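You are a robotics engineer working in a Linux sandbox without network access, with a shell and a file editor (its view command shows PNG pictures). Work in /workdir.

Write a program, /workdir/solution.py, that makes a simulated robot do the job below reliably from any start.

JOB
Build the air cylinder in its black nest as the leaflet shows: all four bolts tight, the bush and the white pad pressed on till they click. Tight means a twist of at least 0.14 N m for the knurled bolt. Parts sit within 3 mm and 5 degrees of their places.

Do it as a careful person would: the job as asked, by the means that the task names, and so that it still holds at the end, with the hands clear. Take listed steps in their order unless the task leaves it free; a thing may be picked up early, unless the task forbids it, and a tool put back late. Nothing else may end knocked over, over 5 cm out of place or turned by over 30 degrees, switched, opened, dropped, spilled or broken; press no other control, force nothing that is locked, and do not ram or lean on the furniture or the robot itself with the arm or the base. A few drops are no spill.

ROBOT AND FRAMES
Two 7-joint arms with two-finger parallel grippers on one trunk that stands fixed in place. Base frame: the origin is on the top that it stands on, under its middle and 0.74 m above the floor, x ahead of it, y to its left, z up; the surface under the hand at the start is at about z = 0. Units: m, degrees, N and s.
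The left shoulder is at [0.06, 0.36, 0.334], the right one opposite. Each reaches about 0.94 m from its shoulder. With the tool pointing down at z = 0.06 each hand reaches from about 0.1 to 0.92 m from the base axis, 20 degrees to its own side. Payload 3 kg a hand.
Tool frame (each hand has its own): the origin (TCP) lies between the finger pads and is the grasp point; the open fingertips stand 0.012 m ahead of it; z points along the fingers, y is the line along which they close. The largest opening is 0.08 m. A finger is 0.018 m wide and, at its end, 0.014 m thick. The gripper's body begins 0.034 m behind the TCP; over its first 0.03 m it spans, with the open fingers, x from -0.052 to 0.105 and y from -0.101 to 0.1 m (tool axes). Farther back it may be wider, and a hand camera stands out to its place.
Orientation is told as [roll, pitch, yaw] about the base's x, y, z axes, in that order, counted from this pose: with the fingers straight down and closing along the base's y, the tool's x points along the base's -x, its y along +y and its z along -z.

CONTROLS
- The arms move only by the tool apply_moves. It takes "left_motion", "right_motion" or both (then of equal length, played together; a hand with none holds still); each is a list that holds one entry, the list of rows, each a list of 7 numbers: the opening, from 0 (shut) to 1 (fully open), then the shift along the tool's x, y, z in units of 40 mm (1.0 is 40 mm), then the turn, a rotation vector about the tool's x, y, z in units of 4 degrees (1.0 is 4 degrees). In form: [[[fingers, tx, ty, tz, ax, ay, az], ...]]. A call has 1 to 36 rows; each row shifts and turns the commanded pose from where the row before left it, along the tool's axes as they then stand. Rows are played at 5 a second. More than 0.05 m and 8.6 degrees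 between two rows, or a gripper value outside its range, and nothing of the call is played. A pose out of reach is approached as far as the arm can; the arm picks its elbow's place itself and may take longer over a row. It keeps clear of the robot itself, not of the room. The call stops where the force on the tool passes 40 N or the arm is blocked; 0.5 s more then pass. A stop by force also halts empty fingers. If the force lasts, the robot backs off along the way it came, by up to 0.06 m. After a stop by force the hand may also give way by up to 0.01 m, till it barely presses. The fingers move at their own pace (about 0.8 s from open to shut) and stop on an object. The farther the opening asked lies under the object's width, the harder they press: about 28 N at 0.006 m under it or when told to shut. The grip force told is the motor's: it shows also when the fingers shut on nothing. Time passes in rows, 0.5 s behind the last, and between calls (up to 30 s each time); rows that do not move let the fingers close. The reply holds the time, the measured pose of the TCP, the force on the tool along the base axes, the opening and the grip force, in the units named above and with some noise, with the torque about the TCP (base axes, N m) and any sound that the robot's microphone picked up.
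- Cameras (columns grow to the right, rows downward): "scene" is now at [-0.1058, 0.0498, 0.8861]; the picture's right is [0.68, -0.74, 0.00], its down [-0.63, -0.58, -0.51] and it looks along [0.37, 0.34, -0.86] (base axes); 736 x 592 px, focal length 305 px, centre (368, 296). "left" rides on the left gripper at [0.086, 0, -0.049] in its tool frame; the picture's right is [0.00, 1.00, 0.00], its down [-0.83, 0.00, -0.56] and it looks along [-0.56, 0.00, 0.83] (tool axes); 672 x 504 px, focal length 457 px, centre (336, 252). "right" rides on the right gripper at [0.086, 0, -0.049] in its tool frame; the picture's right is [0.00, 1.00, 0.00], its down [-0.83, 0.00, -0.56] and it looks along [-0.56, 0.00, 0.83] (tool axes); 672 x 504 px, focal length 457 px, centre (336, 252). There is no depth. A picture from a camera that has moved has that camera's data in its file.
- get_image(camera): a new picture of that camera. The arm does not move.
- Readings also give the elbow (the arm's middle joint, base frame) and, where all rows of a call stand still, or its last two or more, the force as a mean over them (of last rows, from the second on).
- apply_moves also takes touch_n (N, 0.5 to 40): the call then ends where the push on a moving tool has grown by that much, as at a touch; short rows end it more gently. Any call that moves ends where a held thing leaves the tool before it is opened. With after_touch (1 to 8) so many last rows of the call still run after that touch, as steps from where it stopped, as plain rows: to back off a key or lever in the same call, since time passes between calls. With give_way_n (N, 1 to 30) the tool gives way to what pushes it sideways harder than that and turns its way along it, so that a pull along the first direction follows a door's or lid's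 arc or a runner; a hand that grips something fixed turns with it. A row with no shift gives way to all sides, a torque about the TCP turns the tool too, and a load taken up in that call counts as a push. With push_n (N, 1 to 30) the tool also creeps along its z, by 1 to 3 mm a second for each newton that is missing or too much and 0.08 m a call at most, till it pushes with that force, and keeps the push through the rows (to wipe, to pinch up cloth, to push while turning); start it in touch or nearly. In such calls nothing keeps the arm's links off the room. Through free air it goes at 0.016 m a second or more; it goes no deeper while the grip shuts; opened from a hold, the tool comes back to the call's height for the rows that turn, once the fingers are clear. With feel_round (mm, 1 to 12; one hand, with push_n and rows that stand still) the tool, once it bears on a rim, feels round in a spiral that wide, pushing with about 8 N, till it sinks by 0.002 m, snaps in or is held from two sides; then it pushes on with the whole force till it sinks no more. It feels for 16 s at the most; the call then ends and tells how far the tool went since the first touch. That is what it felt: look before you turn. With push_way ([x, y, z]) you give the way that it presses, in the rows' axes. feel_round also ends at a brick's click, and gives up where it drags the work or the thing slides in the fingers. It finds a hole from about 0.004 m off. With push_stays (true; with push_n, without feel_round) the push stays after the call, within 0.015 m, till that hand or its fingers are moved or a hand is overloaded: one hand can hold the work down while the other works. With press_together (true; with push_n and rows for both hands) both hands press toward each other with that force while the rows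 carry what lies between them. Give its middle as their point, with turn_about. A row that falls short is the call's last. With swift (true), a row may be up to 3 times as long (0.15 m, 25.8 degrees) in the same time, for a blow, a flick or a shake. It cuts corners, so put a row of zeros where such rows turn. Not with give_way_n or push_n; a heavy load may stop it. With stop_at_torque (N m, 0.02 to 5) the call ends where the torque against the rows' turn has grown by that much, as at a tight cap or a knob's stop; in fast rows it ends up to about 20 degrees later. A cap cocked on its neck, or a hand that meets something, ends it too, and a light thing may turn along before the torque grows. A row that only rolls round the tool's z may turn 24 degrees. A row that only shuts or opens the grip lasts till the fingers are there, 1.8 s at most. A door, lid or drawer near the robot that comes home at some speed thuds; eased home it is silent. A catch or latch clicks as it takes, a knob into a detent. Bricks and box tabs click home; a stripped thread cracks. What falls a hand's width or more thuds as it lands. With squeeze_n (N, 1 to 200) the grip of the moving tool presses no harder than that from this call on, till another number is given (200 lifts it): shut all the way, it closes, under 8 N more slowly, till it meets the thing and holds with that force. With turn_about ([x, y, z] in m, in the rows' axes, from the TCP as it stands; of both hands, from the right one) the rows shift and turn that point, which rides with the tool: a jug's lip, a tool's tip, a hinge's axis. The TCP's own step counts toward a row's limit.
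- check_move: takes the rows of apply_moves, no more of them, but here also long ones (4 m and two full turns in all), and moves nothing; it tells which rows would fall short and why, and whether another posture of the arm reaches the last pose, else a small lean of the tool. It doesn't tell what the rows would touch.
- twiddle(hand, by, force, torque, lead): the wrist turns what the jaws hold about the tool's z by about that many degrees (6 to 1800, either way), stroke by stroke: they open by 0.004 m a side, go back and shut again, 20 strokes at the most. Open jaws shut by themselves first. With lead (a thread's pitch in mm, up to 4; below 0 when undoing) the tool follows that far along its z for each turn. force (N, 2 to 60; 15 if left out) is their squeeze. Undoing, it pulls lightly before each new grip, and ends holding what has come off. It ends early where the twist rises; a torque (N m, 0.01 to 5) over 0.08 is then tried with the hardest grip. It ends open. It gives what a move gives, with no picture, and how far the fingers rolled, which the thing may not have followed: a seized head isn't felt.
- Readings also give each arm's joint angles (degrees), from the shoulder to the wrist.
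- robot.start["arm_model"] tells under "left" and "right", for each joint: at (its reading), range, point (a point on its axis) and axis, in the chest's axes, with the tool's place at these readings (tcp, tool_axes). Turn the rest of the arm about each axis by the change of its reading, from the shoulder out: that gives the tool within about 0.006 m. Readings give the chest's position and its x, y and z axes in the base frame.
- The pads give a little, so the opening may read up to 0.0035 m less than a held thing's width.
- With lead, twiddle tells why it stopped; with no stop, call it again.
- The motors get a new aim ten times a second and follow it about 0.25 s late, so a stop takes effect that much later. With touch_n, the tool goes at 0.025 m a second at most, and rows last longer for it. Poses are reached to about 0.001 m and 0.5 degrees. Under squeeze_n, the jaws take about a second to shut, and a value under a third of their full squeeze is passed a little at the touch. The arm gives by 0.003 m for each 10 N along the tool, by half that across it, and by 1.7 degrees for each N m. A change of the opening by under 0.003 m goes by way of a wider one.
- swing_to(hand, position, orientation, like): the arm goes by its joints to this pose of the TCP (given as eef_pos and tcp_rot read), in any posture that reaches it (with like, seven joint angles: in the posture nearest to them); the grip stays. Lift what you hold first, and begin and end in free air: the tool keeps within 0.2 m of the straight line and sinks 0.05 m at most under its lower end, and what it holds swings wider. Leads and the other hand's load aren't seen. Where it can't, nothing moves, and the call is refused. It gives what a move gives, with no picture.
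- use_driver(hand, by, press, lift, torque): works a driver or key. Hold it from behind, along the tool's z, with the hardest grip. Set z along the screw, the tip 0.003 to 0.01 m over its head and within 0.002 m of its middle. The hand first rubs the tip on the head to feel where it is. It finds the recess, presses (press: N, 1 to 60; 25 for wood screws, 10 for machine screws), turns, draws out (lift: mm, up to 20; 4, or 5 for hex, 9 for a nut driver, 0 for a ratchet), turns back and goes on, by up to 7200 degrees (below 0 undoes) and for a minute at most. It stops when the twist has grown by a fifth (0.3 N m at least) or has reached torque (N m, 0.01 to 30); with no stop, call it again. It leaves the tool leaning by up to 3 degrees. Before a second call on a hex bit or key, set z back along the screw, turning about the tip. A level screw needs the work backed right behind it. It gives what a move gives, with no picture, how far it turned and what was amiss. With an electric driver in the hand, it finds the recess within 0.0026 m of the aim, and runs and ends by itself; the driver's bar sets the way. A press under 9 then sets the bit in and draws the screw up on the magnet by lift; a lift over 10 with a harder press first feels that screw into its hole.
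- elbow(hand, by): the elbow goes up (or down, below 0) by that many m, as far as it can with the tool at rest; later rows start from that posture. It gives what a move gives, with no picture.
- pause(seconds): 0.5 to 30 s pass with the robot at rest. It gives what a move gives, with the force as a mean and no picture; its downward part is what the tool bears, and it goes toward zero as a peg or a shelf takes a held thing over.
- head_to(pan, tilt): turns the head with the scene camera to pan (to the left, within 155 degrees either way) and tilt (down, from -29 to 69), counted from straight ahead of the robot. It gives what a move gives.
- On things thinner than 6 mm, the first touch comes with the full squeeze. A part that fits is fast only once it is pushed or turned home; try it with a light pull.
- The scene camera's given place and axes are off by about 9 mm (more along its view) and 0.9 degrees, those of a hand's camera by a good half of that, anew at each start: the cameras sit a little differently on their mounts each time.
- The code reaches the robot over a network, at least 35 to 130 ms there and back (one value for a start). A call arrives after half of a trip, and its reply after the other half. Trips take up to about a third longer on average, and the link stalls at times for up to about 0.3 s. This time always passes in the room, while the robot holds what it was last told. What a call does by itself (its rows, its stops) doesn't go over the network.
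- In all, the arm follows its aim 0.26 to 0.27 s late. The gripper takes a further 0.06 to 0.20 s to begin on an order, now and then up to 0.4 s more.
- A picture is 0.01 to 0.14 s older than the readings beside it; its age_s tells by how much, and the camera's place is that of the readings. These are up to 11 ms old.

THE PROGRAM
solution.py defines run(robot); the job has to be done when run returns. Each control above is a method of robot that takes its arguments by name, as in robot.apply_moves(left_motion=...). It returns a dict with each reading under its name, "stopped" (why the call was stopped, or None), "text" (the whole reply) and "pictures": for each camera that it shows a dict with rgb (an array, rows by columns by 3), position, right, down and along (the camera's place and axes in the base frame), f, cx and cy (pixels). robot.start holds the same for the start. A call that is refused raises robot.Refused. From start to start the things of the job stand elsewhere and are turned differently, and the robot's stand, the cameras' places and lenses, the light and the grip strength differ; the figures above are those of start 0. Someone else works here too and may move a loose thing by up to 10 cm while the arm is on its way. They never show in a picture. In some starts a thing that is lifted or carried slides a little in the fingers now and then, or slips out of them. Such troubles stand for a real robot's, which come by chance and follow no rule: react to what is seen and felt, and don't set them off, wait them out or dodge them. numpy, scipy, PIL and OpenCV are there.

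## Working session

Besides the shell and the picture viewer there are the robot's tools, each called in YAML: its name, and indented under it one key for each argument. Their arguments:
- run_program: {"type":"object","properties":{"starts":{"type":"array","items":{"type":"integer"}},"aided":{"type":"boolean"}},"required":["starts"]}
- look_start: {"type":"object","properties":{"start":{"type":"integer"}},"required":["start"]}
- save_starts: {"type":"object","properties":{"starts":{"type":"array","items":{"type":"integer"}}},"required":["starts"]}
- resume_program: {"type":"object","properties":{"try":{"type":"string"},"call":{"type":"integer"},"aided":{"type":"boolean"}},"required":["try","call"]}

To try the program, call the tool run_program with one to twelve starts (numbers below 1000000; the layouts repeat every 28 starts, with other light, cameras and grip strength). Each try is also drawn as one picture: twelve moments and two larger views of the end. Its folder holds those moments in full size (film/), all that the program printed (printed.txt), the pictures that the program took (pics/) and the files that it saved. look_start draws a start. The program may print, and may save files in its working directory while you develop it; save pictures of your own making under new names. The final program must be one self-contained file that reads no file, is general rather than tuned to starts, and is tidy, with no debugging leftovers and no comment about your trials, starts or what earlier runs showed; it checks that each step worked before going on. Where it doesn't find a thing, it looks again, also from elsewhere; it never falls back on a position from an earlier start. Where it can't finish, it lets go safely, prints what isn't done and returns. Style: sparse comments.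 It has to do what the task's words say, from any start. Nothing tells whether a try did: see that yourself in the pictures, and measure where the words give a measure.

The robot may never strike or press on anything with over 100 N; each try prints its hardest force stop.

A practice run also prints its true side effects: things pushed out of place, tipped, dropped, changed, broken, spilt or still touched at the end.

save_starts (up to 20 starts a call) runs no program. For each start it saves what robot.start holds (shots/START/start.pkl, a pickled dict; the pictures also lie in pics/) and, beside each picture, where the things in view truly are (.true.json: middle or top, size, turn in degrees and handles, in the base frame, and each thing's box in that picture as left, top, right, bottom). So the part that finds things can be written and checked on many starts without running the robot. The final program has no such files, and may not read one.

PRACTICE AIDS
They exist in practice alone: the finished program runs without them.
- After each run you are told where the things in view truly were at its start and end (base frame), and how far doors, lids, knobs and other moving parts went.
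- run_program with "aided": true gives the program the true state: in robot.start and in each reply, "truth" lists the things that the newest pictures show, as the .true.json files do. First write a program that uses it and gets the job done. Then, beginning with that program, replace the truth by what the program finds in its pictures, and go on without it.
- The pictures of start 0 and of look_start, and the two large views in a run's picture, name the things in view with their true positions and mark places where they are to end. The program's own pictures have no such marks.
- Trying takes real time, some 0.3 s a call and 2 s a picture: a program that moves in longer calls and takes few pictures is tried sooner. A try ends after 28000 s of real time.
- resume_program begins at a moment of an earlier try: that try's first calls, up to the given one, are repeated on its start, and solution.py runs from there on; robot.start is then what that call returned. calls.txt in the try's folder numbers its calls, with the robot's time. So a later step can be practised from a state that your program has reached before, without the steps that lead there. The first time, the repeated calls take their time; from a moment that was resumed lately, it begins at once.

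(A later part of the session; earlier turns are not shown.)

```bash
cd /workdir && cat src/80_job.py
```

```text
# ---------------------------------------------------------------- the job

@dataclass
class Step:
    """A part, the built thing that it is aimed at, and heights of its foot in mm:
    where it first meets the work, where the hand lets go, and where it ends."""
    kind: str
    guide: str
    meets: float
    release: float
    seat: float
    corner: int = None

    @property
    def name(self):
        return self.kind if self.corner is None else f"{self.kind} {self.corner + 1}"

    @property
    def falls(self):
        return self.release > self.seat

    @property
    def clicks(self):
        return self.kind in ("bush", "pad")

    @property
    def offset(self):
        return np.zeros(3) if self.corner is None else vec(BOLT_HOLES[self.corner], 0) * MM


STEPS = [
    Step("rear head", "nest", 18, 8, 8),
    Step("cushion ring", "rear head", 30, 28.6, 22),
    Step("barrel", "rear head", 32, 26, 26),
    Step("piston", "barrel", 96, 32, 32),
    Step("magnet ring", "piston", 144, 110, 46),
    Step("spring", "piston", 144, 84, 55),
    Step("front head", "barrel", 144, 90, 90),
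    Step("bush", "piston", 144, 100, 100),
    *[Step("bolt", "front head", 112, 24, 24, corner) for corner in range(4)],
    Step("wiper ring", "piston", 144, 132, 121),
    Step("pad", "piston", 144, 132, 132),
]
ATTEMPTS = 12
SEEN = 0.24

# A bolt's foot when it is home, its turn on the way there, and twists in N m: to run it down, then to tighten it.
BOLT_HOME, BOLT_TURN = 18 * MM, 2160
RUN_DOWN_TWIST, TIGHT_TWISTS = 0.1, (0.21, 0.21, 0.19, 0.17, 0.16, 0.15, 0.15)


class Job:
    def __init__(self, robot):
        readings = dict(robot.start)
        self.arms = {hand: Arm(robot, hand, readings) for hand in HANDS}
        front = max((arm.balls() @ (1, 0, 0, 1)).max() for arm in self.arms.values())
        self.base = Room(1.0, front + 0.02, blocks=(block((0.55, 0), LEAFLET_HEIGHT + 0.02, (0.3, 1)),))
        self.fixtures, self.loose, self.lost, self.built = [], [], [], {}
        self.reachable, self.taken = set(), None

    # ------------------------------------------------------------ getting about and looking

    def others(self, *without):
        return [thing for thing in (*self.fixtures, *self.loose, *self.built.values()) if thing not in without]

    def other_arm(self, hand):
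        return self.arms[HANDS[hand == "left"]]

    def room(self, hand, *without, other_posture=PARKED):
        balls = np.c_[arm_balls(self.other_arm(hand).hand, other_posture), ARM_R + 0.01]
        blocks = [part for thing in self.others(*without) for part in thing.blocks()]
        return replace(self.base, blocks=(*self.base.blocks, *blocks), balls=np.vstack([MAST, balls]))

    def swing(self, hand, posture):
        arm, other = self.arms[hand], self.other_arm(hand)
        if np.abs(other.q - PARKED).max() > 6:
            other.swing(PARKED, self.room(other.hand, other_posture=arm.q))
        arm.swing(posture, self.room(hand))

    def miss(self, part):
        if part in self.loose:
            self.loose.remove(part)
            self.lost.append(part)

    def look(self, hand):
        """A picture. Parts that it shows to have left their places are noted as lost."""
        arm = self.arms[hand]
        view = arm.picture(np.vstack([MAST, self.other_arm(hand).balls()]))
        for part in list(self.loose):
            if is_gone(part, view, self.others(part) + ([arm.load] if arm.held else [])):
                self.miss(part)
        return view

    def viewpoint(self, hand, eye, yaw, pitch):
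        """The cost of bringing the camera to a place, and the posture for it."""
        room, axes = self.room(hand), tool_axes(yaw, pitch)
        at, balls = eye - axes @ CAMERA_AT, hand_balls(hand, FULL_OPENING)
        q = postures(hand, at, axes, 4.0)
        if not len(q) or room.gap(placed(balls, at, axes), balls[:, 3]) < 0.02:
            return np.inf, None
        cost = strain(q) + crowding(room.spare(hand, q), 0.02) + norm(q - self.arms[hand].q) / 90
        return cost.min(), q[cost.argmin()]

    def views_from(self, hand, places):
        """Pictures from those of the camera places (x, y, z, yaw, pitch) that the arm reaches."""
        views = []
        for *eye, yaw, pitch in places:
            cost, posture = self.viewpoint(hand, eye, yaw, pitch)
            if np.isfinite(cost):
                with suppress(Trouble):
                    self.swing(hand, posture)
                    views.append(self.look(hand))
        return views

    def views_of(self, point, count, distance, pitches=(8, 34, 54)):
        """Pictures of a point from several sides."""
        places = [vec(point - distance * (tool_axes(yaw, pitch) @ CAMERA_AXES)[:, 2], yaw, pitch)
                  for yaw in range(-180, 180, 30) for pitch in pitches]
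        views = []
        for _ in range(count):
            options = [(self.viewpoint(hand, place[:3], *place[3:])[0], hand, place) for hand in HANDS for place in places]
            _, hand, place = min(options, key=lambda option: option[0] + 1.5 * (self.arms[option[1]].at[2] > 0.6))
            self.arms[hand].grip(FULL_OPENING)
            views += self.views_from(hand, [place])
            places = [other for other in places if norm((other - place)[:3]) > 0.3 * distance]
        return views

    def survey(self):
        for arm in self.arms.values():
            arm.go(arm.at + vec(-0.3 * max(arm.at[0] - 0.4, 0), 0, 0.1))
        views = self.views_from("left", [(0.28, 0.32, 0.48, 0, 34)])
        self.base.left_wall = (self.arms["left"].balls() @ (0, 1, 0, 1)).max()
        for x, yaw, pitch in (0.34, -60, 5), (0.3, 20, 24), (0.25, 0, 34):
            self.base.left_wall = wall = max(table_edge(views) - 0.01, self.base.left_wall)
            views += self.views_from("left", [(x, wall - 0.165, 0.45, yaw, pitch)])
        views += self.views_from("left", [(0.37, wall - 0.36, 0.44, 0, 44), (0.34, wall - 0.56, 0.42, 60, 5),
                                          (0.25, 0.12, 0.48, 0, 34)])
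        views += self.views_from("right", [(0.3, -0.42, 0.5, 0, 34), (0.25, -0.1, 0.48, 0, 34),
                                           (0.32, 0.2, 0.48, 0, 34), (0.34, 0.22, 0.42, -40, 5),
                                           (0.39, 0.1, 0.44, 20, 44), (0.36, 0, 0.42, 70, 5)])
        calibrate(views, [arm.lens for arm in self.arms.values()])
        wall = table_edge(views) + 2 * MM
        nest = candidates("nest", views, (0.05, 0.6), (-0.3, wall))[0][1]
        leaflet = candidates("leaflet", views, (0.3, 0.65), (nest.at[1] - 0.35, wall))[0][1]
        self.base = Room(wall, leaflet.at[0] + LEAFLET_DEPTH, (leaflet,))
        self.built = {"nest": nest}
        for kind in list(LOOKS)[2:]:
            count = sum(step.kind == kind for step in STEPS)
            found = candidates(kind, views, (0.02, 0.62), (nest.at[1] - 0.52, wall), (leaflet,), self.others(),
                               count + 2, BOLT_FOOT * (kind == "bolt"))
            self.loose += [pair[1] for pair in found[:count]]
        bolts = np.array([thing.at for thing in self.loose if thing.kind == "bolt"])
        row = np.linalg.svd(bolts - bolts.mean(0))[2][0]
        self.fixtures = [standing("bolt block", bolts.mean(0), np.degrees(np.arctan2(row[1], row[0])))]
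        self.base.clutter = clutter_field(clutter_heights(views, replace(self.room("left"), balls=MAST)))

    def search(self, part, step):
        """Finds a lost part again."""
        views = []
        for distance, reach in (0.32, 0.14), (0.45, 0.3):
            views += self.views_of(part.middle * (1, 1, 0), 3, distance)
            seated, contrast = fit(self.place_of(step, step.seat), views, level(1.5 * MM), self.others())
            if part.kind == step.kind and contrast > 0.3:
                self.lost.remove(part)
                self.built[step.name] = seated
                return
            xs, ys = part.middle[:2, None] + (-reach, reach)
            found = candidates(part.kind, views, xs, ys, self.base.leaflets, self.others(), 4,
                               BOLT_FOOT * (part.kind == "bolt"))
            if found and found[0][0] > 0.03:
                self.lost.remove(part)
                self.loose.append(found[0][1])
                return
        raise Trouble(f"the {part.kind} is nowhere to be seen")

    # ------------------------------------------------------------ planning

    def place_of(self, step, height):
        guide, square = self.built[step.guide], self.built.get("rear head", self.built["nest"])
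        return standing(step.kind, guide.top + guide.axes @ step.offset, square.yaw, height * MM)

    def work(self, *without):
        return [part for built in self.built.values() if built not in without for part in built.blocks()]

    def goal(self, step):
        top = max(built.top[2] for built in self.built.values())
        return Site(self.place_of(step, step.release), tuple(top - step.release * MM + vec(0.035, 0.015)), self.work())

    def planner(self, *without):
        return Planner({hand: self.room(hand, *without, *self.built.values()) for hand in HANDS}, self.work())

    def movable(self):
        return [part for part in self.loose if part.kind != "bolt"]

    def spots(self, part):
        room = replace(self.room("left", part), balls=MAST)
        return free_spots(room, part, (self.built["nest"].at[1] - 0.33, room.left_wall))

    def forestall(self, step):
        """A move that takes a later part away from the nest before the growing work shuts it in."""
        nest = self.built["nest"]
        for part in set(self.movable()) - self.reachable:
            earlier = itertools.takewhile(lambda other: other.kind != part.kind, STEPS)
            work = [standing(other.kind, nest.at + other.offset, nest.yaw, other.seat * MM) for other in earlier]
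            then = Planner(self.planner(*self.movable()).rooms, [b for thing in (nest, *work) for b in thing.blocks()])
            if part.kind == step.kind or norm(part.at - nest.at) > 0.15 or any(then.lifts(part, 7)):
                self.reachable.add(part)
            elif move := self.planner(part).relay(part, [spot for spot in self.spots(part) if then.is_handy(spot, 3)]):
                return move
        return None

    def plan(self, step):
        """The next move: the part to its place, or to a better spot, or a part that is in the way to a free one."""
        goal, parts = self.goal(step), [part for part in self.loose if part.kind == step.kind]

        def best_move(part, limit, *without):
            ways = self.planner(part, *without)
            direct = ways.direct(part, goal, limit) if part.tilt < 20 or part.kind in ("bolt", "bush") else None
            spots = [] if part.kind == "bolt" else self.spots(part)
            return ways.relay(part, spots, goal, direct.cost - 0.5 if direct else limit) or direct

        move = None
        for part in parts:
            move = best_move(part, move.cost if move else COST_LIMIT) or move
        part = move.take.site.thing if move else parts[0]
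        move = (self.make_room(part, best_move(part, move.cost - 6 if move else COST_LIMIT, *self.movable())) or move
                or self.extricate(part) or self.make_room(part, self.extricate(part, *self.movable())))
        if not move:
            raise Trouble(f"no arm gets at the {step.kind}")
        return move

    def make_room(self, part, wanted):
        """A move that takes another part out of the way of the wanted one."""
        def gap(thing):
            return min(stance.gap(thing) for stance in (wanted.take, wanted.put) if stance)

        for other in sorted(self.movable(), key=gap) if wanted else ():
            if other is not part and gap(other) < 0.012:
                if move := self.planner(other).relay(other, [spot for spot in self.spots(other) if gap(spot) > 0.025]):
                    return move
        return None

    def extricate(self, part, *without):
        """A move that draws a part out of a tight place: with a fingertip, or with a bolt in its hole."""
        ways = self.planner(part, *without)
        bolts = [bolt for bolt in self.loose if bolt.kind == "bolt" and bolt.tilt < 20]
        for slide in itertools.islice(ways.slides(part), 5):
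            move = ways.draw(part, slide)
            if not move and bolts and part.shape.hollows and part.tilt < 20:
                bolt = min(bolts, key=lambda bolt: norm(bolt.at - part.at))
                hooks = self.planner(part, bolt, *without)
                for axes in (np.eye(3), *rz(np.arange(0, 360, 15)) @ ry(40.0)):
                    site = replace(hooks.site(Thing("bolt", part.top - 5 * MM * axes[:, 2], axes)), slide=slide)
                    move = hooks.direct(bolt, site, move.cost if move else COST_LIMIT) or move
            if move:
                return move
        return None

    def plan_held(self, arm, step, give_up):
        """A stance for a part that is still in the hand: at its place if it is to go there, else at a free spot."""
        ways, grip = self.planner(), Grip(arm.held, arm.width + FINGER_PLAY)
        spots = [self.taken] if arm.held.kind == "bolt" else self.spots(self.taken)
        choices = [[self.goal(step)] * (arm.held.kind == step.kind), [ways.site(spot) for spot in spots]]
        for sites in choices[::-1 if give_up else 1]:
            best = None
            for site in sites:
                best = ways.stance(arm.hand, grip, site, best.cost if best else COST_LIMIT) or best
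            if best:
                return best
        raise Trouble(f"there is no place for the {arm.held.kind}")

    # ------------------------------------------------------------ handling

    def locate(self, thing, view, shift, others=()):
        """Corrects a resting thing's place from a view; tells whether that shows it."""
        turn = min(0.1 / thing.size, 6) * bool(thing.symmetry)
        seen, contrast = fit(thing, [view], level(shift, turn), [*self.others(thing), *others])
        if contrast > SEEN:
            thing.at, thing.axes = seen.at, seen.axes
        return contrast > SEEN

    def approach(self, stance):
        """Brings the fingers down around a loose part, aiming by sight."""
        arm, part = self.arms[stance.hand], stance.site.thing
        planned, low = replace(part), min(HOLDS[part.kind][0] * MM + 0.012, stance.rise)
        arm.grip(FULL_OPENING)
        self.swing(arm.hand, stance.posture)
        for height, shift in (low, 4 * MM), (0, 2 * MM):
            view = self.look(arm.hand)
            if not self.locate(part, view, shift) and arm.opening:
                self.miss(part)
            if self.lost:
                raise Trouble(f"the {self.lost[0].kind} is no longer where it was")
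            turn = part.axes @ planned.axes.T
            at, axes = part.at + turn @ (stance.at - planned.at), turn @ stance.axes
            arm.opening = stance.grip.opening
            arm.go(vec(at[:2], arm.aim[2]), axes)
            if not arm.go(at + height * UP, axes, touch_n=4) and arm.at[2] > at[2] + 2 * MM:
                self.miss(part)
                raise Trouble(f"the hand met something above the {part.kind}")
        return arm, part

    def take(self, stance):
        arm, part = self.approach(stance)
        held = part.in_tool(arm.at, arm.axes)
        held.at[1] -= held.middle[1]
        arm.grip(0)
        if abs(arm.width + MM - HOLDS[part.kind][1] * MM) > 3 * MM:
            self.miss(part)
            raise Trouble(f"the fingers did not get the {part.kind}")
        self.loose.remove(part)
        self.taken, arm.held, arm.held_width = part, held, arm.width
        arm.rise(speed=0.05)
        self.measure_held(arm, self.look(arm.hand))

    def draw(self, stance):
        arm, part = self.approach(stance)
        arm.push(4)
        arm.go(arm.aim + stance.site.slide, speed=0.02, push_n=4, push_way=(-arm.aim_axes[2]).tolist())
        part.at = part.at + stance.site.slide
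        self.miss(part)
        arm.rise()

    def hook(self, stance):
        arm, bolt = self.arms[stance.hand], stance.site.thing
        part = min(self.loose, key=lambda thing: norm(thing.at - bolt.at))
        planned = part.at
        self.swing(arm.hand, stance.posture)
        for height in (0.02, 0):
            view = self.look(arm.hand)
            if not self.locate(part, view, 4 * MM, [self.measure_held(arm, view)]):
                self.miss(part)
                raise Trouble(f"the {part.kind} is no longer where it was")
            at, axes = self.pose_for(stance, bolt.shifted(part.at - planned + height * UP))
            arm.go(vec(at[:2], arm.aim[2]), axes)
            arm.go(at, axes, touch_n=3)
        part.at = part.at + stance.site.slide
        self.miss(part)
        arm.go(at + stance.site.slide, axes, touch_n=5)
        arm.rise()

    def measure_held(self, arm, view):
        """The held part as a view shows it. It counts as having slid only if that matches clearly better."""
        held = arm.held.carried(view.tcp, view.tool)
        x, y, z = view.tool.T
        fits = []
        for shift, turn, handicap in (0.4 * MM, 0.4, 0), (4 * MM, 5, 0.08), (9 * MM, 16, 0.14):
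            doubts = twists([shift * x, shift * z, 0.4 * MM * y], [turn * y, 0.4 * x, 0.4 * z])[[0, 3, 1, 2, 4, 5]]
            doubts[:, :3] += np.cross(np.radians(doubts[:, 3:]), held.middle - view.tcp)
            seen, contrast = fit(held, [view], doubts, self.others())
            fits.append((contrast - handicap * (2 if held.kind == "spring" else 1), seen))
        held = max(fits, key=lambda pair: pair[0])[1]
        arm.held = held.in_tool(view.tcp, view.tool)
        return held

    def pose_for(self, stance, goal):
        """The tool pose, near the present one, that has the held part at a goal."""
        arm = self.arms[stance.hand]
        if norm(arm.held.middle - stance.grip.held.middle) > 6 * MM or arm.held.axis @ stance.grip.held.axis < 0.997:
            raise Trouble(f"the {goal.kind} has slid in the fingers")
        held = arm.held.carried(arm.aim, arm.aim_axes)
        upright = Rotation.align_vectors(goal.axis, held.axis)[0].as_matrix()
        yaw = Thing(goal.kind, held.at, upright @ held.axes).yaw
        axes = rz(wrap(goal.yaw - yaw, 90) * goal.shape.is_square) @ upright @ arm.aim_axes
        return goal.at - axes @ arm.held.at, axes

    def let_go(self, arm):
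        arm.held = None
        arm.grip(arm.width + 0.008)

    def set_down(self, stance):
        arm, spot = self.arms[stance.hand], stance.site.thing
        self.swing(arm.hand, stance.posture)
        self.measure_held(arm, self.look(arm.hand))
        at, axes = self.pose_for(stance, spot)
        arm.go(vec(at[:2], arm.aim[2]), axes)
        if not arm.go(at + 8 * MM * UP, axes, touch_n=4):
            raise Trouble(f"the {spot.kind} met something above the table")
        arm.go(at - 6 * MM * UP, axes, speed=0.01, touch_n=3)
        self.let_go(arm)
        self.loose.append(spot)
        arm.rise()
        arm.grip(FULL_OPENING)
        if spot.tilt or not self.locate(spot, self.look(arm.hand), 4 * MM):
            self.miss(spot)

    def insert(self, step, stance):
        """Aims the held part by sight and lowers it to where it is let go."""
        arm = self.arms[stance.hand]
        self.swing(arm.hand, stance.posture)
        for above in (8, 4):
            view = self.look(arm.hand)
            self.locate(self.built[step.guide], view, 2 * MM, [self.measure_held(arm, view)])
            at, axes = self.pose_for(stance, self.place_of(step, step.meets + above))
            arm.go(vec(at[:2], max(arm.aim[2], at[2])), axes)
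            if not arm.go(at, axes, touch_n=5):
                raise Trouble(f"the {step.name} met something above its place")
        arm.clicked = False
        for _ in range(4):
            arm.go(arm.aim + ((step.release - 5 * (not step.falls)) * MM - arm.load.at[2]) * UP, speed=0.02, touch_n=6)
            if arm.clicked or arm.load.at[2] < (step.release + (5 if step.clicks else 2.2)) * MM:
                return arm
            self.measure_held(arm, self.look(arm.hand))
            if arm.load.tilt > 4 or norm((arm.load.at - self.place_of(step, 0).at)[:2]) > 4 * MM:
                break
            arm.push(10, feel_round=3)
        raise Trouble(f"the {step.name} does not go in")

    def press(self, arm, step):
        """Presses a part that has just been let go home with the fingertips' lowest edge."""
        edge = vec(FINGER_END[0] * np.clip(-20 * arm.aim_axes[2, 0], -1, 1), 0, TIP)
        at = self.place_of(step, step.seat).top - arm.aim_axes @ edge
        arm.go(vec(arm.aim[:2], at[2] + 0.018))
        arm.grip(0.013 if step.kind == "bush" else 0)
        arm.go(at + 0.015 * UP)
        arm.go(at - 5 * MM * UP, speed=0.015, touch_n=4)
        for force in (15, 25, 30) if step.clicks else (5,):
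            if not arm.clicked:
                arm.push(force)
        return arm.at[2] < at[2] + 2 * MM

    def put(self, step, stance):
        arm = self.insert(step, stance)
        for force in (10, 18) if step.clicks and not arm.clicked else () if step.falls else (10,):
            arm.push(force)
        if step.kind == "cushion ring":
            arm.go(arm.aim + 0.7 * MM * UP)
        self.let_go(arm)
        part = self.place_of(step, step.seat)
        self.lost.append(part)
        home = self.press(arm, step) if step.kind == "cushion ring" or step.clicks and not arm.clicked else True
        arm.rise()
        arm.grip(FULL_OPENING)
        if step.kind in ("magnet ring", "spring"):
            views = self.views_of(part.top, 1, 0.3 - part.top[2], (34,))
            fit(part, views, level(2 * MM), self.others())
        elif not home or not self.locate(part, self.look(arm.hand), 1.5 * MM):
            raise Trouble(f"the {step.name} is not seen in its place")
        self.lost.remove(part)
        self.built[step.name] = part

    # ------------------------------------------------------------ the bolts

    def reach_bolt(self, step, depth, sweeps):
        """Brings the open fingers around a bolt's head."""
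        bolt = self.built[step.name]
        site = Site(standing("bolt", bolt.at, 0, BOLT_HOME), (0.04, 0.028), self.work(bolt))
        heading = self.built["front head"].yaw + np.degrees(np.arctan2(step.offset[1], step.offset[0]))
        stance = turning_stance(self.planner().rooms, site, heading, depth, sweeps)
        if not stance:
            raise Trouble(f"no arm can turn the {step.name}")
        arm = self.arms[stance.hand]
        arm.grip(FULL_OPENING)
        self.swing(arm.hand, stance.posture)
        if not self.locate(bolt, self.look(arm.hand), 1.5 * MM):
            raise Trouble(f"the {step.name} is not seen in its place")
        at = stance.at + (bolt.at - site.thing.at) * (1, 1, 0)
        arm.grip(stance.grip.opening)
        if not arm.go(at, stance.axes, touch_n=5):
            raise Trouble(f"the hand met something above the {step.name}")
        return arm, bolt, stance.site.sweep

    def run_down(self, step, short=0):
        """Screws a bolt in till it bears, or till it is so many degrees short of that."""
        arm, bolt, sweep = self.reach_bolt(step, 9 * MM, (50, 40, 30, 20))
        stops = 0
        while (left := BOLT_TURN - self.turned[step.name]) > (short + 2 * sweep if short else -720):
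            count = 3 if left - short > 6 * sweep + 100 else 1
            angle, stopped = arm.stroke(bolt.at, sweep, 25, RUN_DOWN_TWIST, count)
            self.turned[step.name] += angle
            bolt.at[2] = BOLT_HOME + max(left - angle, 0) / 360 * MM
            stops += stopped
            if stopped and (left < 400 or stops > 2):
                break
        arm.rise()

    def tighten(self, step):
        """Tells how far the bolt turned before it took the full twist."""
        arm, bolt, sweep = self.reach_bolt(step, 13 * MM, (20,))
        total = 0
        for twist in TIGHT_TWISTS:
            angle, stopped = arm.stroke(bolt.at, sweep, 2.5, twist)
            total += angle
            if stopped:
                arm.rise()
                return total
        raise Trouble(f"the {step.name} does not get tight")

    def fasten(self, bolts):
        """Crosswise, with the first bolt held back so that the head stays level; then round till none yields."""
        self.turned = {step.name: 0 for step in bolts}
        self.persist(self.run_down, bolts[0], 60)
        for step in (*bolts[1:], bolts[0]):
            self.persist(self.run_down, step)
        for _ in range(5):
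            if max(self.persist(self.tighten, step) for step in bolts) < 12:
                return

    # ------------------------------------------------------------ the steps

    def retreat(self):
        """After a mishap the hand goes back up. It leaves behind what it has lost, or what has stuck fast."""
        for arm in self.arms.values():
            with suppress(Dropped):
                if arm.held and arm.width > arm.held_width - 3.5 * MM and arm.rise(touch_n=10):
                    continue
            if arm.held:
                self.lost.append(arm.load)
            if not arm.opening:
                self.let_go(arm)
            arm.rise()

    def persist(self, action, *arguments):
        for attempt in range(ATTEMPTS):
            try:
                return action(*arguments)
            except Trouble as trouble:
                print(f"{trouble}")
                self.retreat()
                if attempt == ATTEMPTS - 1:
                    raise

    def advance(self, step):
        """Makes one move toward having the step's part in place."""
        holder = next((arm for arm in self.arms.values() if arm.held), None)
        if holder:
            self.retries += 1
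            stance = self.plan_held(holder, step, self.retries > 3)
        else:
            while self.lost:
                self.search(self.lost[0], step)
            if step.name in self.built:
                return None
            move, self.retries = self.forestall(step) or self.plan(step), 0
            if not move.put:
                return self.draw(move.take)
            self.take(move.take)
            stance = move.put
        if stance.site.thing.at[2] == step.release * MM:
            self.put(step, stance)
        elif any(stance.site.slide):
            self.hook(stance)
        else:
            self.set_down(stance)

    def do(self, step):
        for _ in range(ATTEMPTS):
            if step.name not in self.built:
                self.persist(self.advance, step)
        if step.name not in self.built:
            raise Trouble(f"the {step.name} cannot be brought to its place")
        if step.corner == 3:
            self.fasten([other for other in STEPS if other.kind == "bolt"])

    def finish(self):
        for arm in self.arms.values():
            with suppress(Trouble):
                if arm.held:
                    self.set_down(self.plan_held(arm, STEPS[0], True))
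                self.swing(arm.hand, PARKED)


def run(robot):
    job = Job(robot)
    job.survey()
    try:
        for step in STEPS:
            job.do(step)
    except Trouble as trouble:
        print(f"Not finished: {trouble}")
    job.finish()
```

```bash
cd /workdir && cat src/70_arm.py && cat dev/hook.py dev/mk.sh
```

```text
# ---------------------------------------------------------------- driving an arm

class Arm:
    """One arm with its gripper and camera. The readings are shared with the other arm."""

    def __init__(self, robot, hand, readings):
        self.robot, self.hand, self.readings = robot, hand, readings
        self.opening, self.held, self.held_width, self.clicked = FULL_OPENING, None, 0.0, False
        self.aim, self.aim_axes, self.clear_height = self.at, self.axes, 0.0
        self.lens, self.bias = np.zeros(6), []

    @property
    def q(self):
        return vec(self.readings[self.hand + "_joint angles"])

    @property
    def at(self):
        return vec(self.readings[self.hand + "_eef_pos"])

    @property
    def axes(self):
        return Rotation.from_euler("xyz", self.readings[self.hand + "_tcp_rot"], degrees=True).as_matrix() @ DOWN

    @property
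    def width(self):
        return self.readings[self.hand + "_width"]

    @property
    def load(self):
        return self.held.carried(self.at, self.axes)

    def balls(self):
        return np.c_[arm_balls(self.hand, self.q), ARM_R]

    def call(self, control, **arguments):
        reply = getattr(self.robot, control)(**arguments)
        self.readings.update(reply)
        self.clicked |= any(sound in str(reply.get("heard")) for sound in ("snap", "click"))
        if reply["stopped"] or "push_n" in arguments:
            self.aim = self.at
            if not {"touch_n", "push_n"} & arguments.keys() or norm(turn_of(self.axes.T @ self.aim_axes)) > 1.5:
                self.aim_axes = self.axes
        if self.held and self.width < self.held_width - 3.5 * MM:
            self.aim, self.aim_axes = self.at, self.axes
            raise Dropped(f"the {self.held.kind} has left the fingers")
        return reply

    def play(self, rows, **options):
        """Rows of an opening, a shift and a turn. Tells whether they ran to their end."""
        rows = np.array(rows) / vec(FULL_OPENING, [0.04] * 3, [4] * 3)
        return not self.call("apply_moves", **{self.hand + "_motion": [rows.tolist()]}, **options)["stopped"]

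    def go(self, at, axes=None, speed=0.1, **options):
        """Straight to a pose; tells whether the way was free."""
        axes = self.aim_axes if axes is None else axes
        shift, turn = (at - self.aim) @ self.aim_axes, turn_of(self.aim_axes.T @ axes)
        count = min(int(max(norm(shift) / speed * 5, norm(turn) / 6)) + 1, 36)
        self.aim, self.aim_axes = at, axes
        return self.play([vec(self.opening, shift @ turned(turn * k / count) / count, turn / count)
                          for k in range(count)], **options)

    def rise(self, **options):
        """Back up to where the last swing ended."""
        return self.aim[2] >= self.clear_height or self.go(vec(self.aim[:2], self.clear_height), **options)

    def push(self, force, seconds=1.0, **options):
        way = (-UP @ self.aim_axes).tolist()
        self.play([vec(self.opening, np.zeros(6))] * int(5 * seconds), push_n=force, push_way=way, **options)

    def grip(self, opening):
        if min(opening, FULL_OPENING) != self.opening:
            self.opening = min(opening, FULL_OPENING)
            self.play([vec(self.opening, np.zeros(6))] * 2)

    def stroke(self, about, sweep, pace, torque, count=1):
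        """Turns what stands between the fingers clockwise about an upright line, from one side of the present
        pose to the other. Tells how far, and whether the twist reached that torque."""
        at, axes, rows = self.aim, self.aim_axes, []
        for opening, angle in (self.opening, -sweep), (0, 2 * sweep), (self.opening, -sweep):
            steps = int(np.ceil(abs(angle) / (pace if angle > 0 else max(pace, 8))))
            rows += [vec(rows[-1][0], np.zeros(6)), vec(opening, np.zeros(6))] if rows else []
            rows += [vec(opening, -axes[2] * angle / steps * 0.005 * MM, -axes[2] * angle / steps)] * steps
        pivot = ((about - at) * (1, 1, 0) @ axes).tolist()
        if self.play(rows * count, turn_about=pivot, stop_at_torque=torque, swift=pace > 8):
            return 2 * sweep * count, False
        angle = sweep - turn_of(self.axes @ axes.T)[2]
        self.play([vec(self.opening, np.zeros(6))] * 2)
        self.go(at, axes)
        return angle, True

    def swing(self, goal, room):
        """By a clear path of short joint moves to a posture. It plans anew where the arm strays from the path."""
        fingers = [[0, side * (self.width / 2 + 9 * MM), z, 14 * MM] for side in (1, -1) for z in (0, -0.02)]
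        balls = np.vstack([PALM * vec(SIDE[self.hand], 1), fingers] + ([self.held.balls()[::2]] if self.held else []))

        def spare(q, margin):
            centres = placed(balls, *tool_pose(self.hand, q))
            gap = np.minimum(room.gap(centres, balls[:, 3]), (centres[..., 2] - balls[:, 3]).min(-1))
            return np.minimum(room.spare(self.hand, q), (gap - margin) * 0.015 / margin)

        self.clear_height = 0.0
        for last in (False, False, True):
            path = (find_path(self.hand, self.q, goal, partial(spare, margin=0.035), 0)
                    or find_path(self.hand, self.q, goal, partial(spare, margin=0.022), 200)
                    or find_path(self.hand, self.q, goal, partial(spare, margin=0.012), 900))
            if not path:
                raise Trouble(f"the {self.hand} arm finds no clear way")
            steps = []
            for start, node in zip([self.q, *path], path):
                elbow = link_frames(self.hand, between(start, node, 3))[0][:, 3]
                count = int(max(norm(np.diff(elbow, axis=0)).sum() / 0.07, np.abs(node - start).max() / 45)) + 1
                steps += list(np.linspace(start, node, count + 1)[1:])
            if all(self.stride(q) < 0.02 or last for q in steps):
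                break
        self.clear_height = self.aim[2]

    def stride(self, q, halvings=2):
        """To a posture nearby; tells how far the links end from it.

        What the robot refuses is done in halves, and at last in a straight line."""
        at, axes = tool_pose(self.hand, q)
        angles = Rotation.from_matrix(axes @ DOWN).as_euler("xyz", degrees=True)
        try:
            if not self.call("swing_to", hand=self.hand, position=at.tolist(), orientation=angles.tolist(),
                             like=q.tolist())["stopped"]:
                self.aim, self.aim_axes = at, axes
        except self.robot.Refused:
            for half in ((self.q + q) / 2, q) if halvings else ():
                self.stride(half, halvings - 1)
            if not halvings:
                self.go(at, axes)
        if norm(self.at - at) > 0.012:
            self.aim, self.aim_axes = self.at, self.axes
            raise Trouble(f"the {self.hand} arm was stopped on its way")
        return norm(arm_balls(self.hand, self.q) - arm_balls(self.hand, q))[np.nonzero(BALL_LINK > 2)].max()

    def picture(self, others):
        self.call("pause", seconds=0.5)
        picture = self.robot.get_image(camera=self.hand)["pictures"][self.hand]
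        self.bias.append(picture["position"] - self.at - self.axes @ CAMERA_AT)
        picture = dict(picture, position=picture["position"] - np.median(self.bias, 0))
        return View(picture, self.lens, self.width, np.vstack([others, self.balls()[:len(BALL_R)]]))




# ======== development hooks
import pickle, time, traceback, sys, os
np.set_printoptions(suppress=True, precision=1, linewidth=200)
_log = open('log.txt', 'w'); _rec = open('rec.pkl', 'wb'); _N = [0]; _V = [0]; _last = {}
def LOG(*a): print(*a, file=_log, flush=True)
def REC(*a): pickle.dump(a, _rec); _rec.flush()
def _t(t): return (t.kind, t.at.copy(), t.axes.copy())
def _s(t): return f'{t.kind} {t.at*1000} yaw {t.yaw:.1f} lean {np.degrees(t.axis[:2])}'
class Proxy:
    def __init__(s, r): s.r = r; s.start = r.start; s.Refused = r.Refused
    def __getattr__(s, name):
        def f(**k):
            _N[0] += 1
            try: rep = getattr(s.r, name)(**k)
            except s.r.Refused as e: LOG(_N[0], name, 'REFUSED', e, k.get('like') and np.round(k['like'])); raise
            h = k.get('hand') or k.get('camera') or ('left' if 'left_motion' in k else 'right' if 'right_motion' in k else None)
            if name == 'get_image': _last['truth'] = rep.get('truth'); return rep
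            if not h: return rep
            std = ('stop', 'stopped', 'text', 'clock', 'pictures', 'truth', 'chest', 'head pan', 'left', 'right')
            extra = {a: b for a, b in rep.items() if not a.startswith(std)}
            q = np.array(rep[h + '_joint angles']); rows = k.pop(h + '_motion', None)
            arg = f"dq {np.abs(q - k['like']).max():.0f}" if name == 'swing_to' else str({a: np.round(np.float64(b), 2).tolist() for a, b in k.items() if a != 'hand'})[1:-1]
            if rows: r = np.array(rows[0]); arg += f' o{r[-1,0]*80:.0f} d{r[:,1:4].sum(0)*40} r{r[:,4:].sum(0)*4}'
            LOG(f"  {_N[0]} {rep['clock']:.0f}s {name[:5]} {h[0]} {arg} -> {np.array(rep[h+'_eef_pos'])*1000} {np.array(rep[h+'_tcp_rot'])} F{np.array(rep[h+'_force'])} T{np.array(rep[h+'_ft_torque'])*100} w{rep[h+'_width']*1000:.1f} q{q.round().astype(int)}", (rep['stopped'] or '')[:110], extra or '')
            return rep
        return f
_view0 = View.__init__
def _view(s, picture, lens, opening, balls):
    _view0(s, picture, lens, opening, balls); s.id = _N[0]
    REC('view', s.id, dict(picture, rgb=cv2.imencode('.png', s.rgb)[1]), lens.copy(), opening, balls, _last.get('truth'))
View.__init__ = _view
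_fit0 = fit
def fit(thing, views, doubts, others=(), **k):
    r = _fit0(thing, views, doubts, others, **k)
    if len(views) < 5 and thing.kind != 'pads':
        REC('fit', _t(thing), [v.id for v in views], doubts, [_t(o) for o in others], _t(r[0]), r[1], sys._getframe(1).f_code.co_name)
        tr = [t for t in _last.get('truth') or [] if t['name'].endswith(thing.kind)]
        tr = min(tr, key=lambda t: norm(t['centre'] - r[0].middle)) if tr else None
        LOG('fit', sys._getframe(1).f_code.co_name, [v.id for v in views], _s(r[0]), 'moved', (r[0].at - thing.at) * 1000, f'c {r[1]:.2f}', f"TRUE {np.array(tr['centre'])*1000} z{tr['foot_top_z']} yaw {tr['yaw']} tilt {tr['tilt']}" if tr else '')
    return r
def _trace(name):
    f0 = getattr(Job, name)
    def f(s, *a, **k):
        LOG('>>', name, *[_s(x) if isinstance(x, Thing) else f'stance {x.site.thing.kind} {x.hand} rise {x.rise*1000:.0f} {x.at*1000} {Rotation.from_matrix(x.axes @ DOWN).as_euler("xyz", degrees=True)} q{x.posture.round()} cost {x.cost:.1f} held {x.grip.held.middle*1000}' if isinstance(x, Stance) else x.name if isinstance(x, Step) else x if isinstance(x, str) else '' for x in a])
        try: return f0(s, *a, **k)
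        except Trouble as e: LOG('!! TROUBLE in', name, e); raise
    setattr(Job, name, f)
for _n in ('take', 'put', 'set_down', 'tighten', 'search', 'press', 'run_down', 'draw', 'hook'):
    if hasattr(Job, _n): _trace(_n)
def _dump(job):
    b = job.base
    return dict(base=(b.left_wall, b.front_wall, [_t(l) for l in b.leaflets], np.float16(b.clutter)), lists={k: [_t(t) for t in getattr(job, k)] for k in ('fixtures', 'loose', 'lost')}, built={k: _t(t) for k, t in job.built.items()},
                arms={h: (a.lens, a.bias, a.opening) for h, a in job.arms.items()}, calls=_N[0])
_do0, _survey0, _run0 = Job.do, Job.survey, run
def _do(s, step):
    k = STEPS.index(step)
    if k < _last.get('from', 0): return
    pickle.dump(_dump(s), open(f'state{k}.pkl', 'wb')); LOG(f'==== step {k} {step.kind} after call {_N[0]} real {time.time() - _last["t0"]:.0f} cpu {time.process_time():.0f}')
    if k > UNTIL: raise SystemExit
    return _do0(s, step)
def _survey(s):
    if not RESUME:
        _survey0(s); REC('lens', {h: a.lens for h, a in s.arms.items()}); LOG('lens', *[a.lens * [1e3, 1e3, 1e3, 10, 10, 10] for a in s.arms.values()]); return
    d = pickle.load(open(f'/workdir/runs/{RESUME[0]}/state{RESUME[1]}.pkl', 'rb')); _last['from'] = RESUME[1]; _N[0] = d['calls']
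    b = d['base']; s.base = Room(b[0], b[1], tuple(Thing(*l) for l in b[2]), clutter=np.float32(b[3])); s.built = {k: Thing(*t) for k, t in d['built'].items()}
    for k, l in d['lists'].items(): setattr(s, k, [Thing(*t) for t in l])
    for h, a in s.arms.items(): a.lens, a.bias, a.opening = d['arms'][h]
Job.do, Job.survey = _do, _survey
def run(robot):
    _last['t0'] = time.time()
    try: _run0(Proxy(robot))
    except SystemExit: pass
    except Exception: LOG(traceback.format_exc()); print(traceback.format_exc()[-300:])
    LOG('END real', time.time() - _last['t0'])

_go0 = Arm.go
def _go(s, at, axes=None, **k):
    r = _go0(s, at, axes, **k)
    LOG('    err', (s.at - at) * 1000, turn_of(s.axes @ s.aim_axes.T), *(['foot', s.load.at * 1000] if s.held else []))
    return r
Arm.go = _go
#!/bin/bash
# mk.sh [until] [resume_dir step] ; mk.sh final
cd /workdir
if [ "$1" = final ]; then cat src/*.py > solution.py; else
{ cat src/*.py dev/hook.py; echo "UNTIL = ${1:-99}"; if [ -n "$2" ]; then echo "RESUME = ('$2', $3)"; else echo "RESUME = None"; fi; [ -n "$4" ] && cat $4; } > solution.py; fi
python -m pyflakes solution.py 2>/dev/null | grep -v -E "redefinition|os'"; python -m py_compile solution.py
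```

```bash
cd /workdir && cat src/20_room.py src/30_shapes.py
```

```text
# ---------------------------------------------------------------- obstacles and paths

ARM_GAP = 0.012
OWN_GAP = 0.02
WALL_TRIM = 0.05
LEAFLET_WIDTH, LEAFLET_DEPTH, LEAFLET_HEIGHT, LEAFLET_LEAN = 0.42, 0.19, 0.27, 0.575
MAST = np.array([[-0.03 - 0.09 * z, 0.02 * z, z, 0.09 if z > 0.7 else 0.06] for z in np.linspace(0, 0.95, 16)])
FIELD_FROM, FIELD_TO, VOXEL = vec(-0.1, -0.8, 0), vec(0.8, 1.0, 0.5), 0.01
PARKED = vec(0, -50, 0, 100, 0, 110, 0)


def block(xy, top, half=(0, 0), radius=0.0, yaw=0.0):
    """An upright obstacle whose outline is a rectangle grown by a radius."""
    return vec(xy[:2], yaw, half, radius, top)


ARM_FEET = [block(SHOULDER * SIDE[hand] - vec(0.04, 0, 0), 0.1, (0.045, 0.01), 0.085) for hand in HANDS]


def block_gaps(blocks, points):
    """Distances from points to each block, along a new last axis."""
    x, y, yaw, hx, hy, radius, top = np.reshape(blocks, (-1, 7)).T
    dx, dy = points[..., 0, None] - x, points[..., 1, None] - y
    c, s = np.cos(np.radians(yaw)), np.sin(np.radians(yaw))
    u, v = np.abs(dx * c + dy * s) - hx, np.abs(dy * c - dx * s) - hy
    aside = np.hypot(np.maximum(u, 0), np.maximum(v, 0)) + np.minimum(np.maximum(u, v), 0) - radius
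    above = points[..., 2, None] - top
    return np.hypot(np.maximum(aside, 0), np.maximum(above, 0)) + np.minimum(np.maximum(aside, above), 0)


@dataclass
class Room:
    """What an arm has to keep clear of. Clutter is a field of distances to all that has no model."""
    left_wall: float
    front_wall: float
    leaflets: tuple = ()
    blocks: tuple = ()
    balls: tuple = tuple(MAST)
    clutter: np.ndarray = None

    def gap(self, centres, radii):
        x, y, z = np.moveaxis(centres, -1, 0)
        trim = WALL_TRIM * np.clip(-x / 0.05, 0, 1)
        gap = np.minimum(self.left_wall - trim - y, self.front_wall - x)
        for leaflet in self.leaflets:
            u, v, _ = np.moveaxis(leaflet.local(centres), -1, 0)
            face = (z * LEAFLET_LEAN - u - 4 * MM) / np.hypot(LEAFLET_LEAN, 1)
            gap = np.minimum(gap, np.maximum(np.maximum(face, np.abs(v) - LEAFLET_WIDTH / 2), z - LEAFLET_HEIGHT))
        flat = centres.reshape(-1, 3)
        low, high = flat.min(0) - 0.15, flat.max(0) + 0.15
        balls = np.reshape(self.balls, (-1, 4))
        balls = balls[((balls[:, :3] + balls[:, 3:] > low) & (balls[:, :3] - balls[:, 3:] < high)).all(1)]
        if len(balls):
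            square = (centres ** 2).sum(-1)[..., None] - 2 * centres @ balls[:, :3].T + (balls[:, :3] ** 2).sum(1)
            gap = np.minimum(gap, (np.sqrt(np.abs(square)) - balls[:, 3]).min(-1))
        if len(self.blocks):
            near = z - radii < np.reshape(self.blocks, (-1, 7))[:, 6].max() + 0.05
            gap[near] = np.minimum(gap[near], block_gaps(self.blocks, centres[near]).min(-1))
        if self.clutter is not None:
            cells = np.moveaxis((centres - FIELD_FROM) / VOXEL, -1, 0)
            gap = np.minimum(gap, ndimage.map_coordinates(self.clutter, cells, order=1, mode="nearest"))
        return (gap - radii).min(-1)

    def spare(self, hand, q):
        """Room that the arm's links have beyond the least allowed; negative where they lack it."""
        balls = arm_balls(hand, q)
        moving = np.nonzero(BALL_LINK >= 2)[0]
        centres, radii = balls[..., moving, :], BALL_R[moving]
        outside = np.minimum(self.gap(centres, radii), (centres[..., 2] - radii).min(-1))
        return np.minimum(outside - ARM_GAP, own_gap(balls) - OWN_GAP)


def placed(balls, p, R):
    """Centres of tool-frame balls for one tool pose or many."""
    return p[..., None, :] + balls[:, :3] @ np.swapaxes(R, -1, -2)


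def between(a, b, step):
    return np.linspace(a, b, int(np.abs(b - a).max() / step) + 2)


def find_path(hand, start, goal, spare, tries):
    """Postures from start to goal whose straight connections are clear: by one short detour, else by RRT-Connect."""
    ends = np.array([start, goal])
    lack = np.minimum(spare(ends), 0) - 0.001

    def clear_part(a, b):
        q = between(a, b, 2.0)
        excused = (lack * np.clip(1.5 - np.abs(q[:, None] - ends).max(-1) / 16, 0, 1)).min(1)
        bad = np.nonzero(spare(q) < excused)[0]
        return q if not len(bad) else q[:bad[0]]

    def joined(a, b):
        q = clear_part(a, b)
        return len(q) > 0 and np.allclose(q[-1], b)

    def grow(tree, target):
        branch = min(tree, key=lambda nodes: norm(nodes[-1] - target))
        q = clear_part(branch[-1], target)
        if len(q) < 2:
            return None
        tree.append(branch + [q[-1] if np.allclose(q[-1], target) else q[len(q) * 3 // 4]])
        return tree[-1]

    if joined(start, goal):
        return [goal]
    random = np.random.default_rng(0)
    detours = np.linspace(start, goal, 600) + random.normal(0, random.uniform(3, 30, (600, 1)), (600, 7))
    detours = detours[(joint_room(detours) > 3) & (spare(detours) > 0)]
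    lengths = norm(detours - start) + norm(detours - goal) + 200 * tool_pose(hand, detours)[0][:, 2]
    for detour in detours[np.argsort(lengths)[:80]]:
        if joined(start, detour) and joined(detour, goal):
            return [detour, goal]
    trees = [[[start]], [[goal]]]
    for k in range(tries):
        around = start + (goal - start) * random.uniform()
        target = np.clip(around + random.normal(0, 10 + 3 * np.sqrt(k), 7), Q_MIN + 3, Q_MAX - 3)
        first = grow(trees[k % 2], target)
        second = first and grow(trees[1 - k % 2], first[-1])
        if second and np.allclose(first[-1], second[-1]):
            nodes = (first + second[-2::-1])[::-1 if k % 2 else 1]
            path, at = [], 0
            while at < len(nodes) - 1:
                at = next(j for j in range(len(nodes) - 1, at, -1) if j == at + 1 or joined(nodes[at], nodes[j]))
                path.append(nodes[at])
            return path
    return None


# ---------------------------------------------------------------- the things' shapes

CORNERS = np.array([[1, 1], [-1, -1], [1, -1], [-1, 1]])
BOLT_HOLES = 21.5 * CORNERS


@dataclass
class Solid:
    """A rectangle grown by a radius that changes with the height; a cylinder if the rectangle is a point."""
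    radii: np.ndarray
    heights: np.ndarray
    at: np.ndarray
    half: np.ndarray

    def holds(self, points, skin):
        off = np.abs(points[..., :2] - self.at) - self.half
        aside = norm(np.maximum(off, 0)) + np.minimum(off.max(-1), 0)
        z = points[..., 2]
        return ((aside < np.interp(z, self.heights, self.radii) + skin)
                & (z > self.heights[0] - skin) & (z < self.heights[-1] + skin))

    def rims(self):
        """Points of the level edges, each followed by the edge's direction."""
        found = []
        for r, z in zip(self.radii, self.heights):
            if not self.half.any():
                for a in np.linspace(0, 2 * np.pi, 4 * int(4 + r / MM / 2), endpoint=False):
                    found.append(vec(self.at + r * vec(np.cos(a), np.sin(a)), z, -np.sin(a), np.cos(a), 0))
                continue
            for out, side in itertools.product(np.eye(2), (1, -1)):
                along = out[::-1]
                for s in np.linspace(-0.9, 0.9, int(self.half @ along / MM / 2) + 2):
                    offset = side * out * (self.half + r) + s * along * self.half
                    found.append(vec(self.at + offset, z, along, 0))
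        return found

    def flanks(self, eye):
        """The same for the upright edges, or for a round solid's outlines as seen from a point."""
        found = []
        to_eye = eye[:2] - self.at
        for k in np.nonzero((np.diff(self.heights) > 3 * MM) & (np.diff(self.radii) == 0))[0]:
            r, low, high = self.radii[k], *self.heights[k:k + 2]
            if self.half.any():
                feet = [corner * (self.half + r * out) for corner in CORNERS for out in np.eye(2) if r]
            else:
                angles = np.arctan2(to_eye[1], to_eye[0]) + vec(1, -1) * np.arccos(min(r / norm(to_eye), 1))
                feet = [r * vec(np.cos(a), np.sin(a)) for a in angles if norm(to_eye) > 1.5 * r]
            for z in np.linspace(low, high, int(np.sqrt((high - low) / MM) * 2) + 3)[1:-1]:
                found += [(*(self.at + foot), z, 0, 0, 1) for foot in feet]
        return found


def solid(*profile, at=(0, 0), half=(0, 0)):
    """From (radius, height) pairs, going up, in mm."""
    return Solid(*np.transpose(profile) * MM, vec(at) * MM, vec(half) * MM)


class Shape:
    def __init__(self, bodies, hollows=(), rims=None):
        self.bodies, self.hollows = bodies, hollows
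        self.height = max(s.heights[-1] for s in bodies)
        self.radius = max(norm(np.abs(s.at) + s.half) + s.radii.max() for s in bodies)
        self.is_square = bool(bodies[0].half.any())
        self.rims = np.array(rims or [row for s in (*bodies, *hollows) for row in s.rims()])

    def holds(self, points):
        inside = np.any([s.holds(points, -0.03 * MM) for s in self.bodies], 0)
        for s in self.hollows:
            inside[inside] = ~s.holds(points[inside], 0.03 * MM)
        return inside


SHAPES = {
    "nest": Shape([solid((0, 0), (0, 7.7), half=(47.8, 57.7)),
                   *[solid((0, 8), (0, 18), at=at, half=half) for at, half in (
                       ((34.2, 0), (2.8, 29)), ((0, 34.2), (29, 2.8)), ((0, -34.2), (29, 2.8)),
                       ((-33.4, 20), (2, 9)), ((-33.4, -20), (2, 9)))]]),
    "rear head": Shape([solid((2, 0), (2, 24), half=(27, 27)), solid((0, 7), (0, 17), at=(-36.5, 0), half=(7.5, 5))],
                       [solid((13.3, 14.2), (13.3, 17.2), (14.1, 18), (19.3, 18), (19.3, 22.5), (20.8, 24)),
                        *[solid((3.1, 4), (3.1, 21.7), (5.4, 24), at=at) for at in BOLT_HOLES]]),
    "cushion ring": Shape([solid((12.1, 0), (13, 0.9), (13, 8.7), (12, 9.7))], [solid((4.95, 0), (4.95, 9.7))]),
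    "barrel": Shape([solid((18.4, 0), (19, 0.6), (19, 69.4), (18.4, 70))],
                    [solid((17, 0), (16, 1), (16, 69), (17, 70))]),
    "piston": Shape([solid((13.6, 0), (15.5, 1.9), (15.5, 5.5), (15.5, 8.7), (15.5, 13.5), (5, 13.6), (5, 110.6),
                           (3.6, 112))]),
    "magnet ring": Shape([solid((13.3, 0), (13.9, 0.6), (13.9, 8.7), (13.4, 9.2))],
                         [solid((6.45, 0), (5.45, 1), (5.45, 8.2), (6.45, 9.2))]),
    "spring": Shape([solid((11, 2), (11, 38))]),
    "front head": Shape([solid((2, 0), (2, 22), half=(27, 27))],
                        [solid((20.8, 0), (19.3, 1.5), (19.3, 6), (9.2, 6), (8.2, 7), (8.2, 21), (9.2, 22)),
                         *[solid((3.3, 0), (3.3, 20.9), (4.45, 22), at=at) for at in BOLT_HOLES]]),
    "bush": Shape([solid((6.8, 0), (8, 1.2), (8, 12.8), (12, 12.8), (12, 20.8), (11.6, 21.2))],
                  [solid((5.35, 0), (5.35, 20.8), (5.75, 21.2))]),
    "bolt": Shape([solid((2.2, 0), (2.9, 0.8), (2.9, 22), (2.9, 94), (5.75, 94), (5.75, 107), (8.85, 107.2),
                         (8.85, 121.1), (8, 122))]),
    "wiper ring": Shape([solid((9.5, 0), (10, 0.5), (10, 8.5), (9.5, 9))], [solid((6, 0), (6, 9))]),
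    "pad": Shape([solid((10.4, 0), (11, 0.6), (11, 18.5), (8.5, 21))]),
    "bolt block": Shape([solid((0, 0), (0, 55), half=(85, 18))]),
    "leaflet": Shape([solid((0, 0), (0, 4), at=(4, 0), half=(4, LEAFLET_WIDTH / MM / 2))]),
    "pads": Shape([solid((0, 0), (0, 1))], rims=[
        *[vec(MM * vec(9, side * 49.4, z), 0, 0, 1) for side in (1, -1) for z in np.linspace(2, 8, 8)],
        *[vec(MM * vec(9, side * y, 9.75), 0, 1, 0) for side in (1, -1) for y in np.linspace(44, 52, 8)]]),
}


@dataclass(eq=False)
class Thing:
    """A shape at a place: the middle of its foot, and its axes."""
    kind: str
    at: np.ndarray
    axes: np.ndarray

    @property
    def shape(self):
        return SHAPES[self.kind]

    @property
    def axis(self):
        return self.axes[:, 2]

    @property
    def middle(self):
        return self.at + self.axis * self.shape.height / 2

    @property
    def top(self):
        return self.at + self.axis * self.shape.height

    @property
    def yaw(self):
        return np.degrees(np.arctan2(-self.axes[0, 1], self.axes[1, 1]))

    @property
    def tilt(self):
        return round(np.degrees(np.arctan2(norm(self.axis[:2]), self.axis[2])), 3)

    @property
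    def floor(self):
        return self.at[2] + (self.shape.rims[:, :3] @ self.axes[2]).min()

    @property
    def is_low(self):
        return self.shape.height < 0.03

    @property
    def symmetry(self):
        """The least turn about the vertical that leaves it as it is; 0 if any does."""
        return 360 if abs(self.axis[2]) < 0.99 else {"front head": 90}.get(self.kind, 360 * self.shape.is_square)

    @property
    def size(self):
        return np.hypot(self.shape.radius, self.shape.height / 2)

    def local(self, points):
        return (points - self.at) @ self.axes

    def shifted(self, shift):
        return replace(self, at=self.at + shift)

    def moved(self, twist):
        """Shifted, and turned about its middle by a rotation vector."""
        turn = turned(twist[3:])
        return Thing(self.kind, self.middle + twist[:3] + turn @ (self.at - self.middle), turn @ self.axes)

    def blocks(self):
        if self.tilt > 8:
            top = max(self.at[2], self.top[2]) + self.shape.radius * norm(self.axis[:2])
            return [block(self.middle, top, (norm((self.middle - self.at)[:2]), 0), self.shape.radius, self.yaw)]
        return [block(self.at + self.axes @ vec(s.at, z), self.at[2] + z, s.half, r, self.yaw)
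                for s in self.shape.bodies for k, (r, z) in enumerate(zip(s.radii, s.heights))
                if (s.radii[k + 1:] < r).all()]

    def balls(self):
        """Balls that cover it."""
        body = self.shape.bodies[0]
        if self.shape.is_square:
            points, radii = self.shape.rims[::3, :3], 5 * MM
        else:
            heights = np.linspace(0, self.shape.height, int(self.shape.height / 0.012) + 2)
            rings = np.interp(heights, body.heights, body.radii)[:, None, None] * rz(np.arange(0, 360, 45))[:, 0]
            points, radii = (rings + heights[:, None, None] * UP).reshape(-1, 3), 2 * MM
        return np.c_[self.at + points @ self.axes.T, np.full(len(points), radii)]

    def carried(self, at, axes):
        """From a tool's frame into the base frame."""
        return Thing(self.kind, at + axes @ self.at, axes @ self.axes)

    def in_tool(self, at, axes):
        return Thing(self.kind, (self.at - at) @ axes, axes.T @ self.axes)

    def edges(self, eye):
        rows = np.vstack([self.shape.rims, *[row for s in self.shape.bodies for row in s.flanks(self.local(eye))]])
        return self.at + rows[:, :3] @ self.axes.T, rows[:, 3:] @ self.axes.T

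    def hides(self, points, eye):
        ray, to_middle = unit(eye - points), self.middle - points
        nearest = (to_middle * ray).sum(-1)
        chord = np.sqrt(np.maximum(self.size ** 2 - (to_middle ** 2).sum(-1) + nearest ** 2, 0))
        first, last = np.maximum(nearest - chord, 0), nearest + chord
        hit = last > first
        if not hit.any():
            return hit
        along = first[hit, None] + (last - first)[hit, None] * np.linspace(0.02, 1, 48) ** 1.6
        hit[hit] = self.shape.holds(self.local(points[hit, None] + along[..., None] * ray[hit, None])).any(-1)
        return hit


def standing(kind, xy, yaw=0.0, z=0.0):
    return Thing(kind, vec(xy[:2], z), rz(yaw))


def resting(kind, xy, yaw, tilt, floor=0.0):
    """Tipped over toward that yaw, with its middle over a place."""
    thing = Thing(kind, np.zeros(3), rz(yaw) @ ry(tilt))
    return replace(thing, at=vec(xy[:2] - thing.middle[:2], floor - thing.floor))
```

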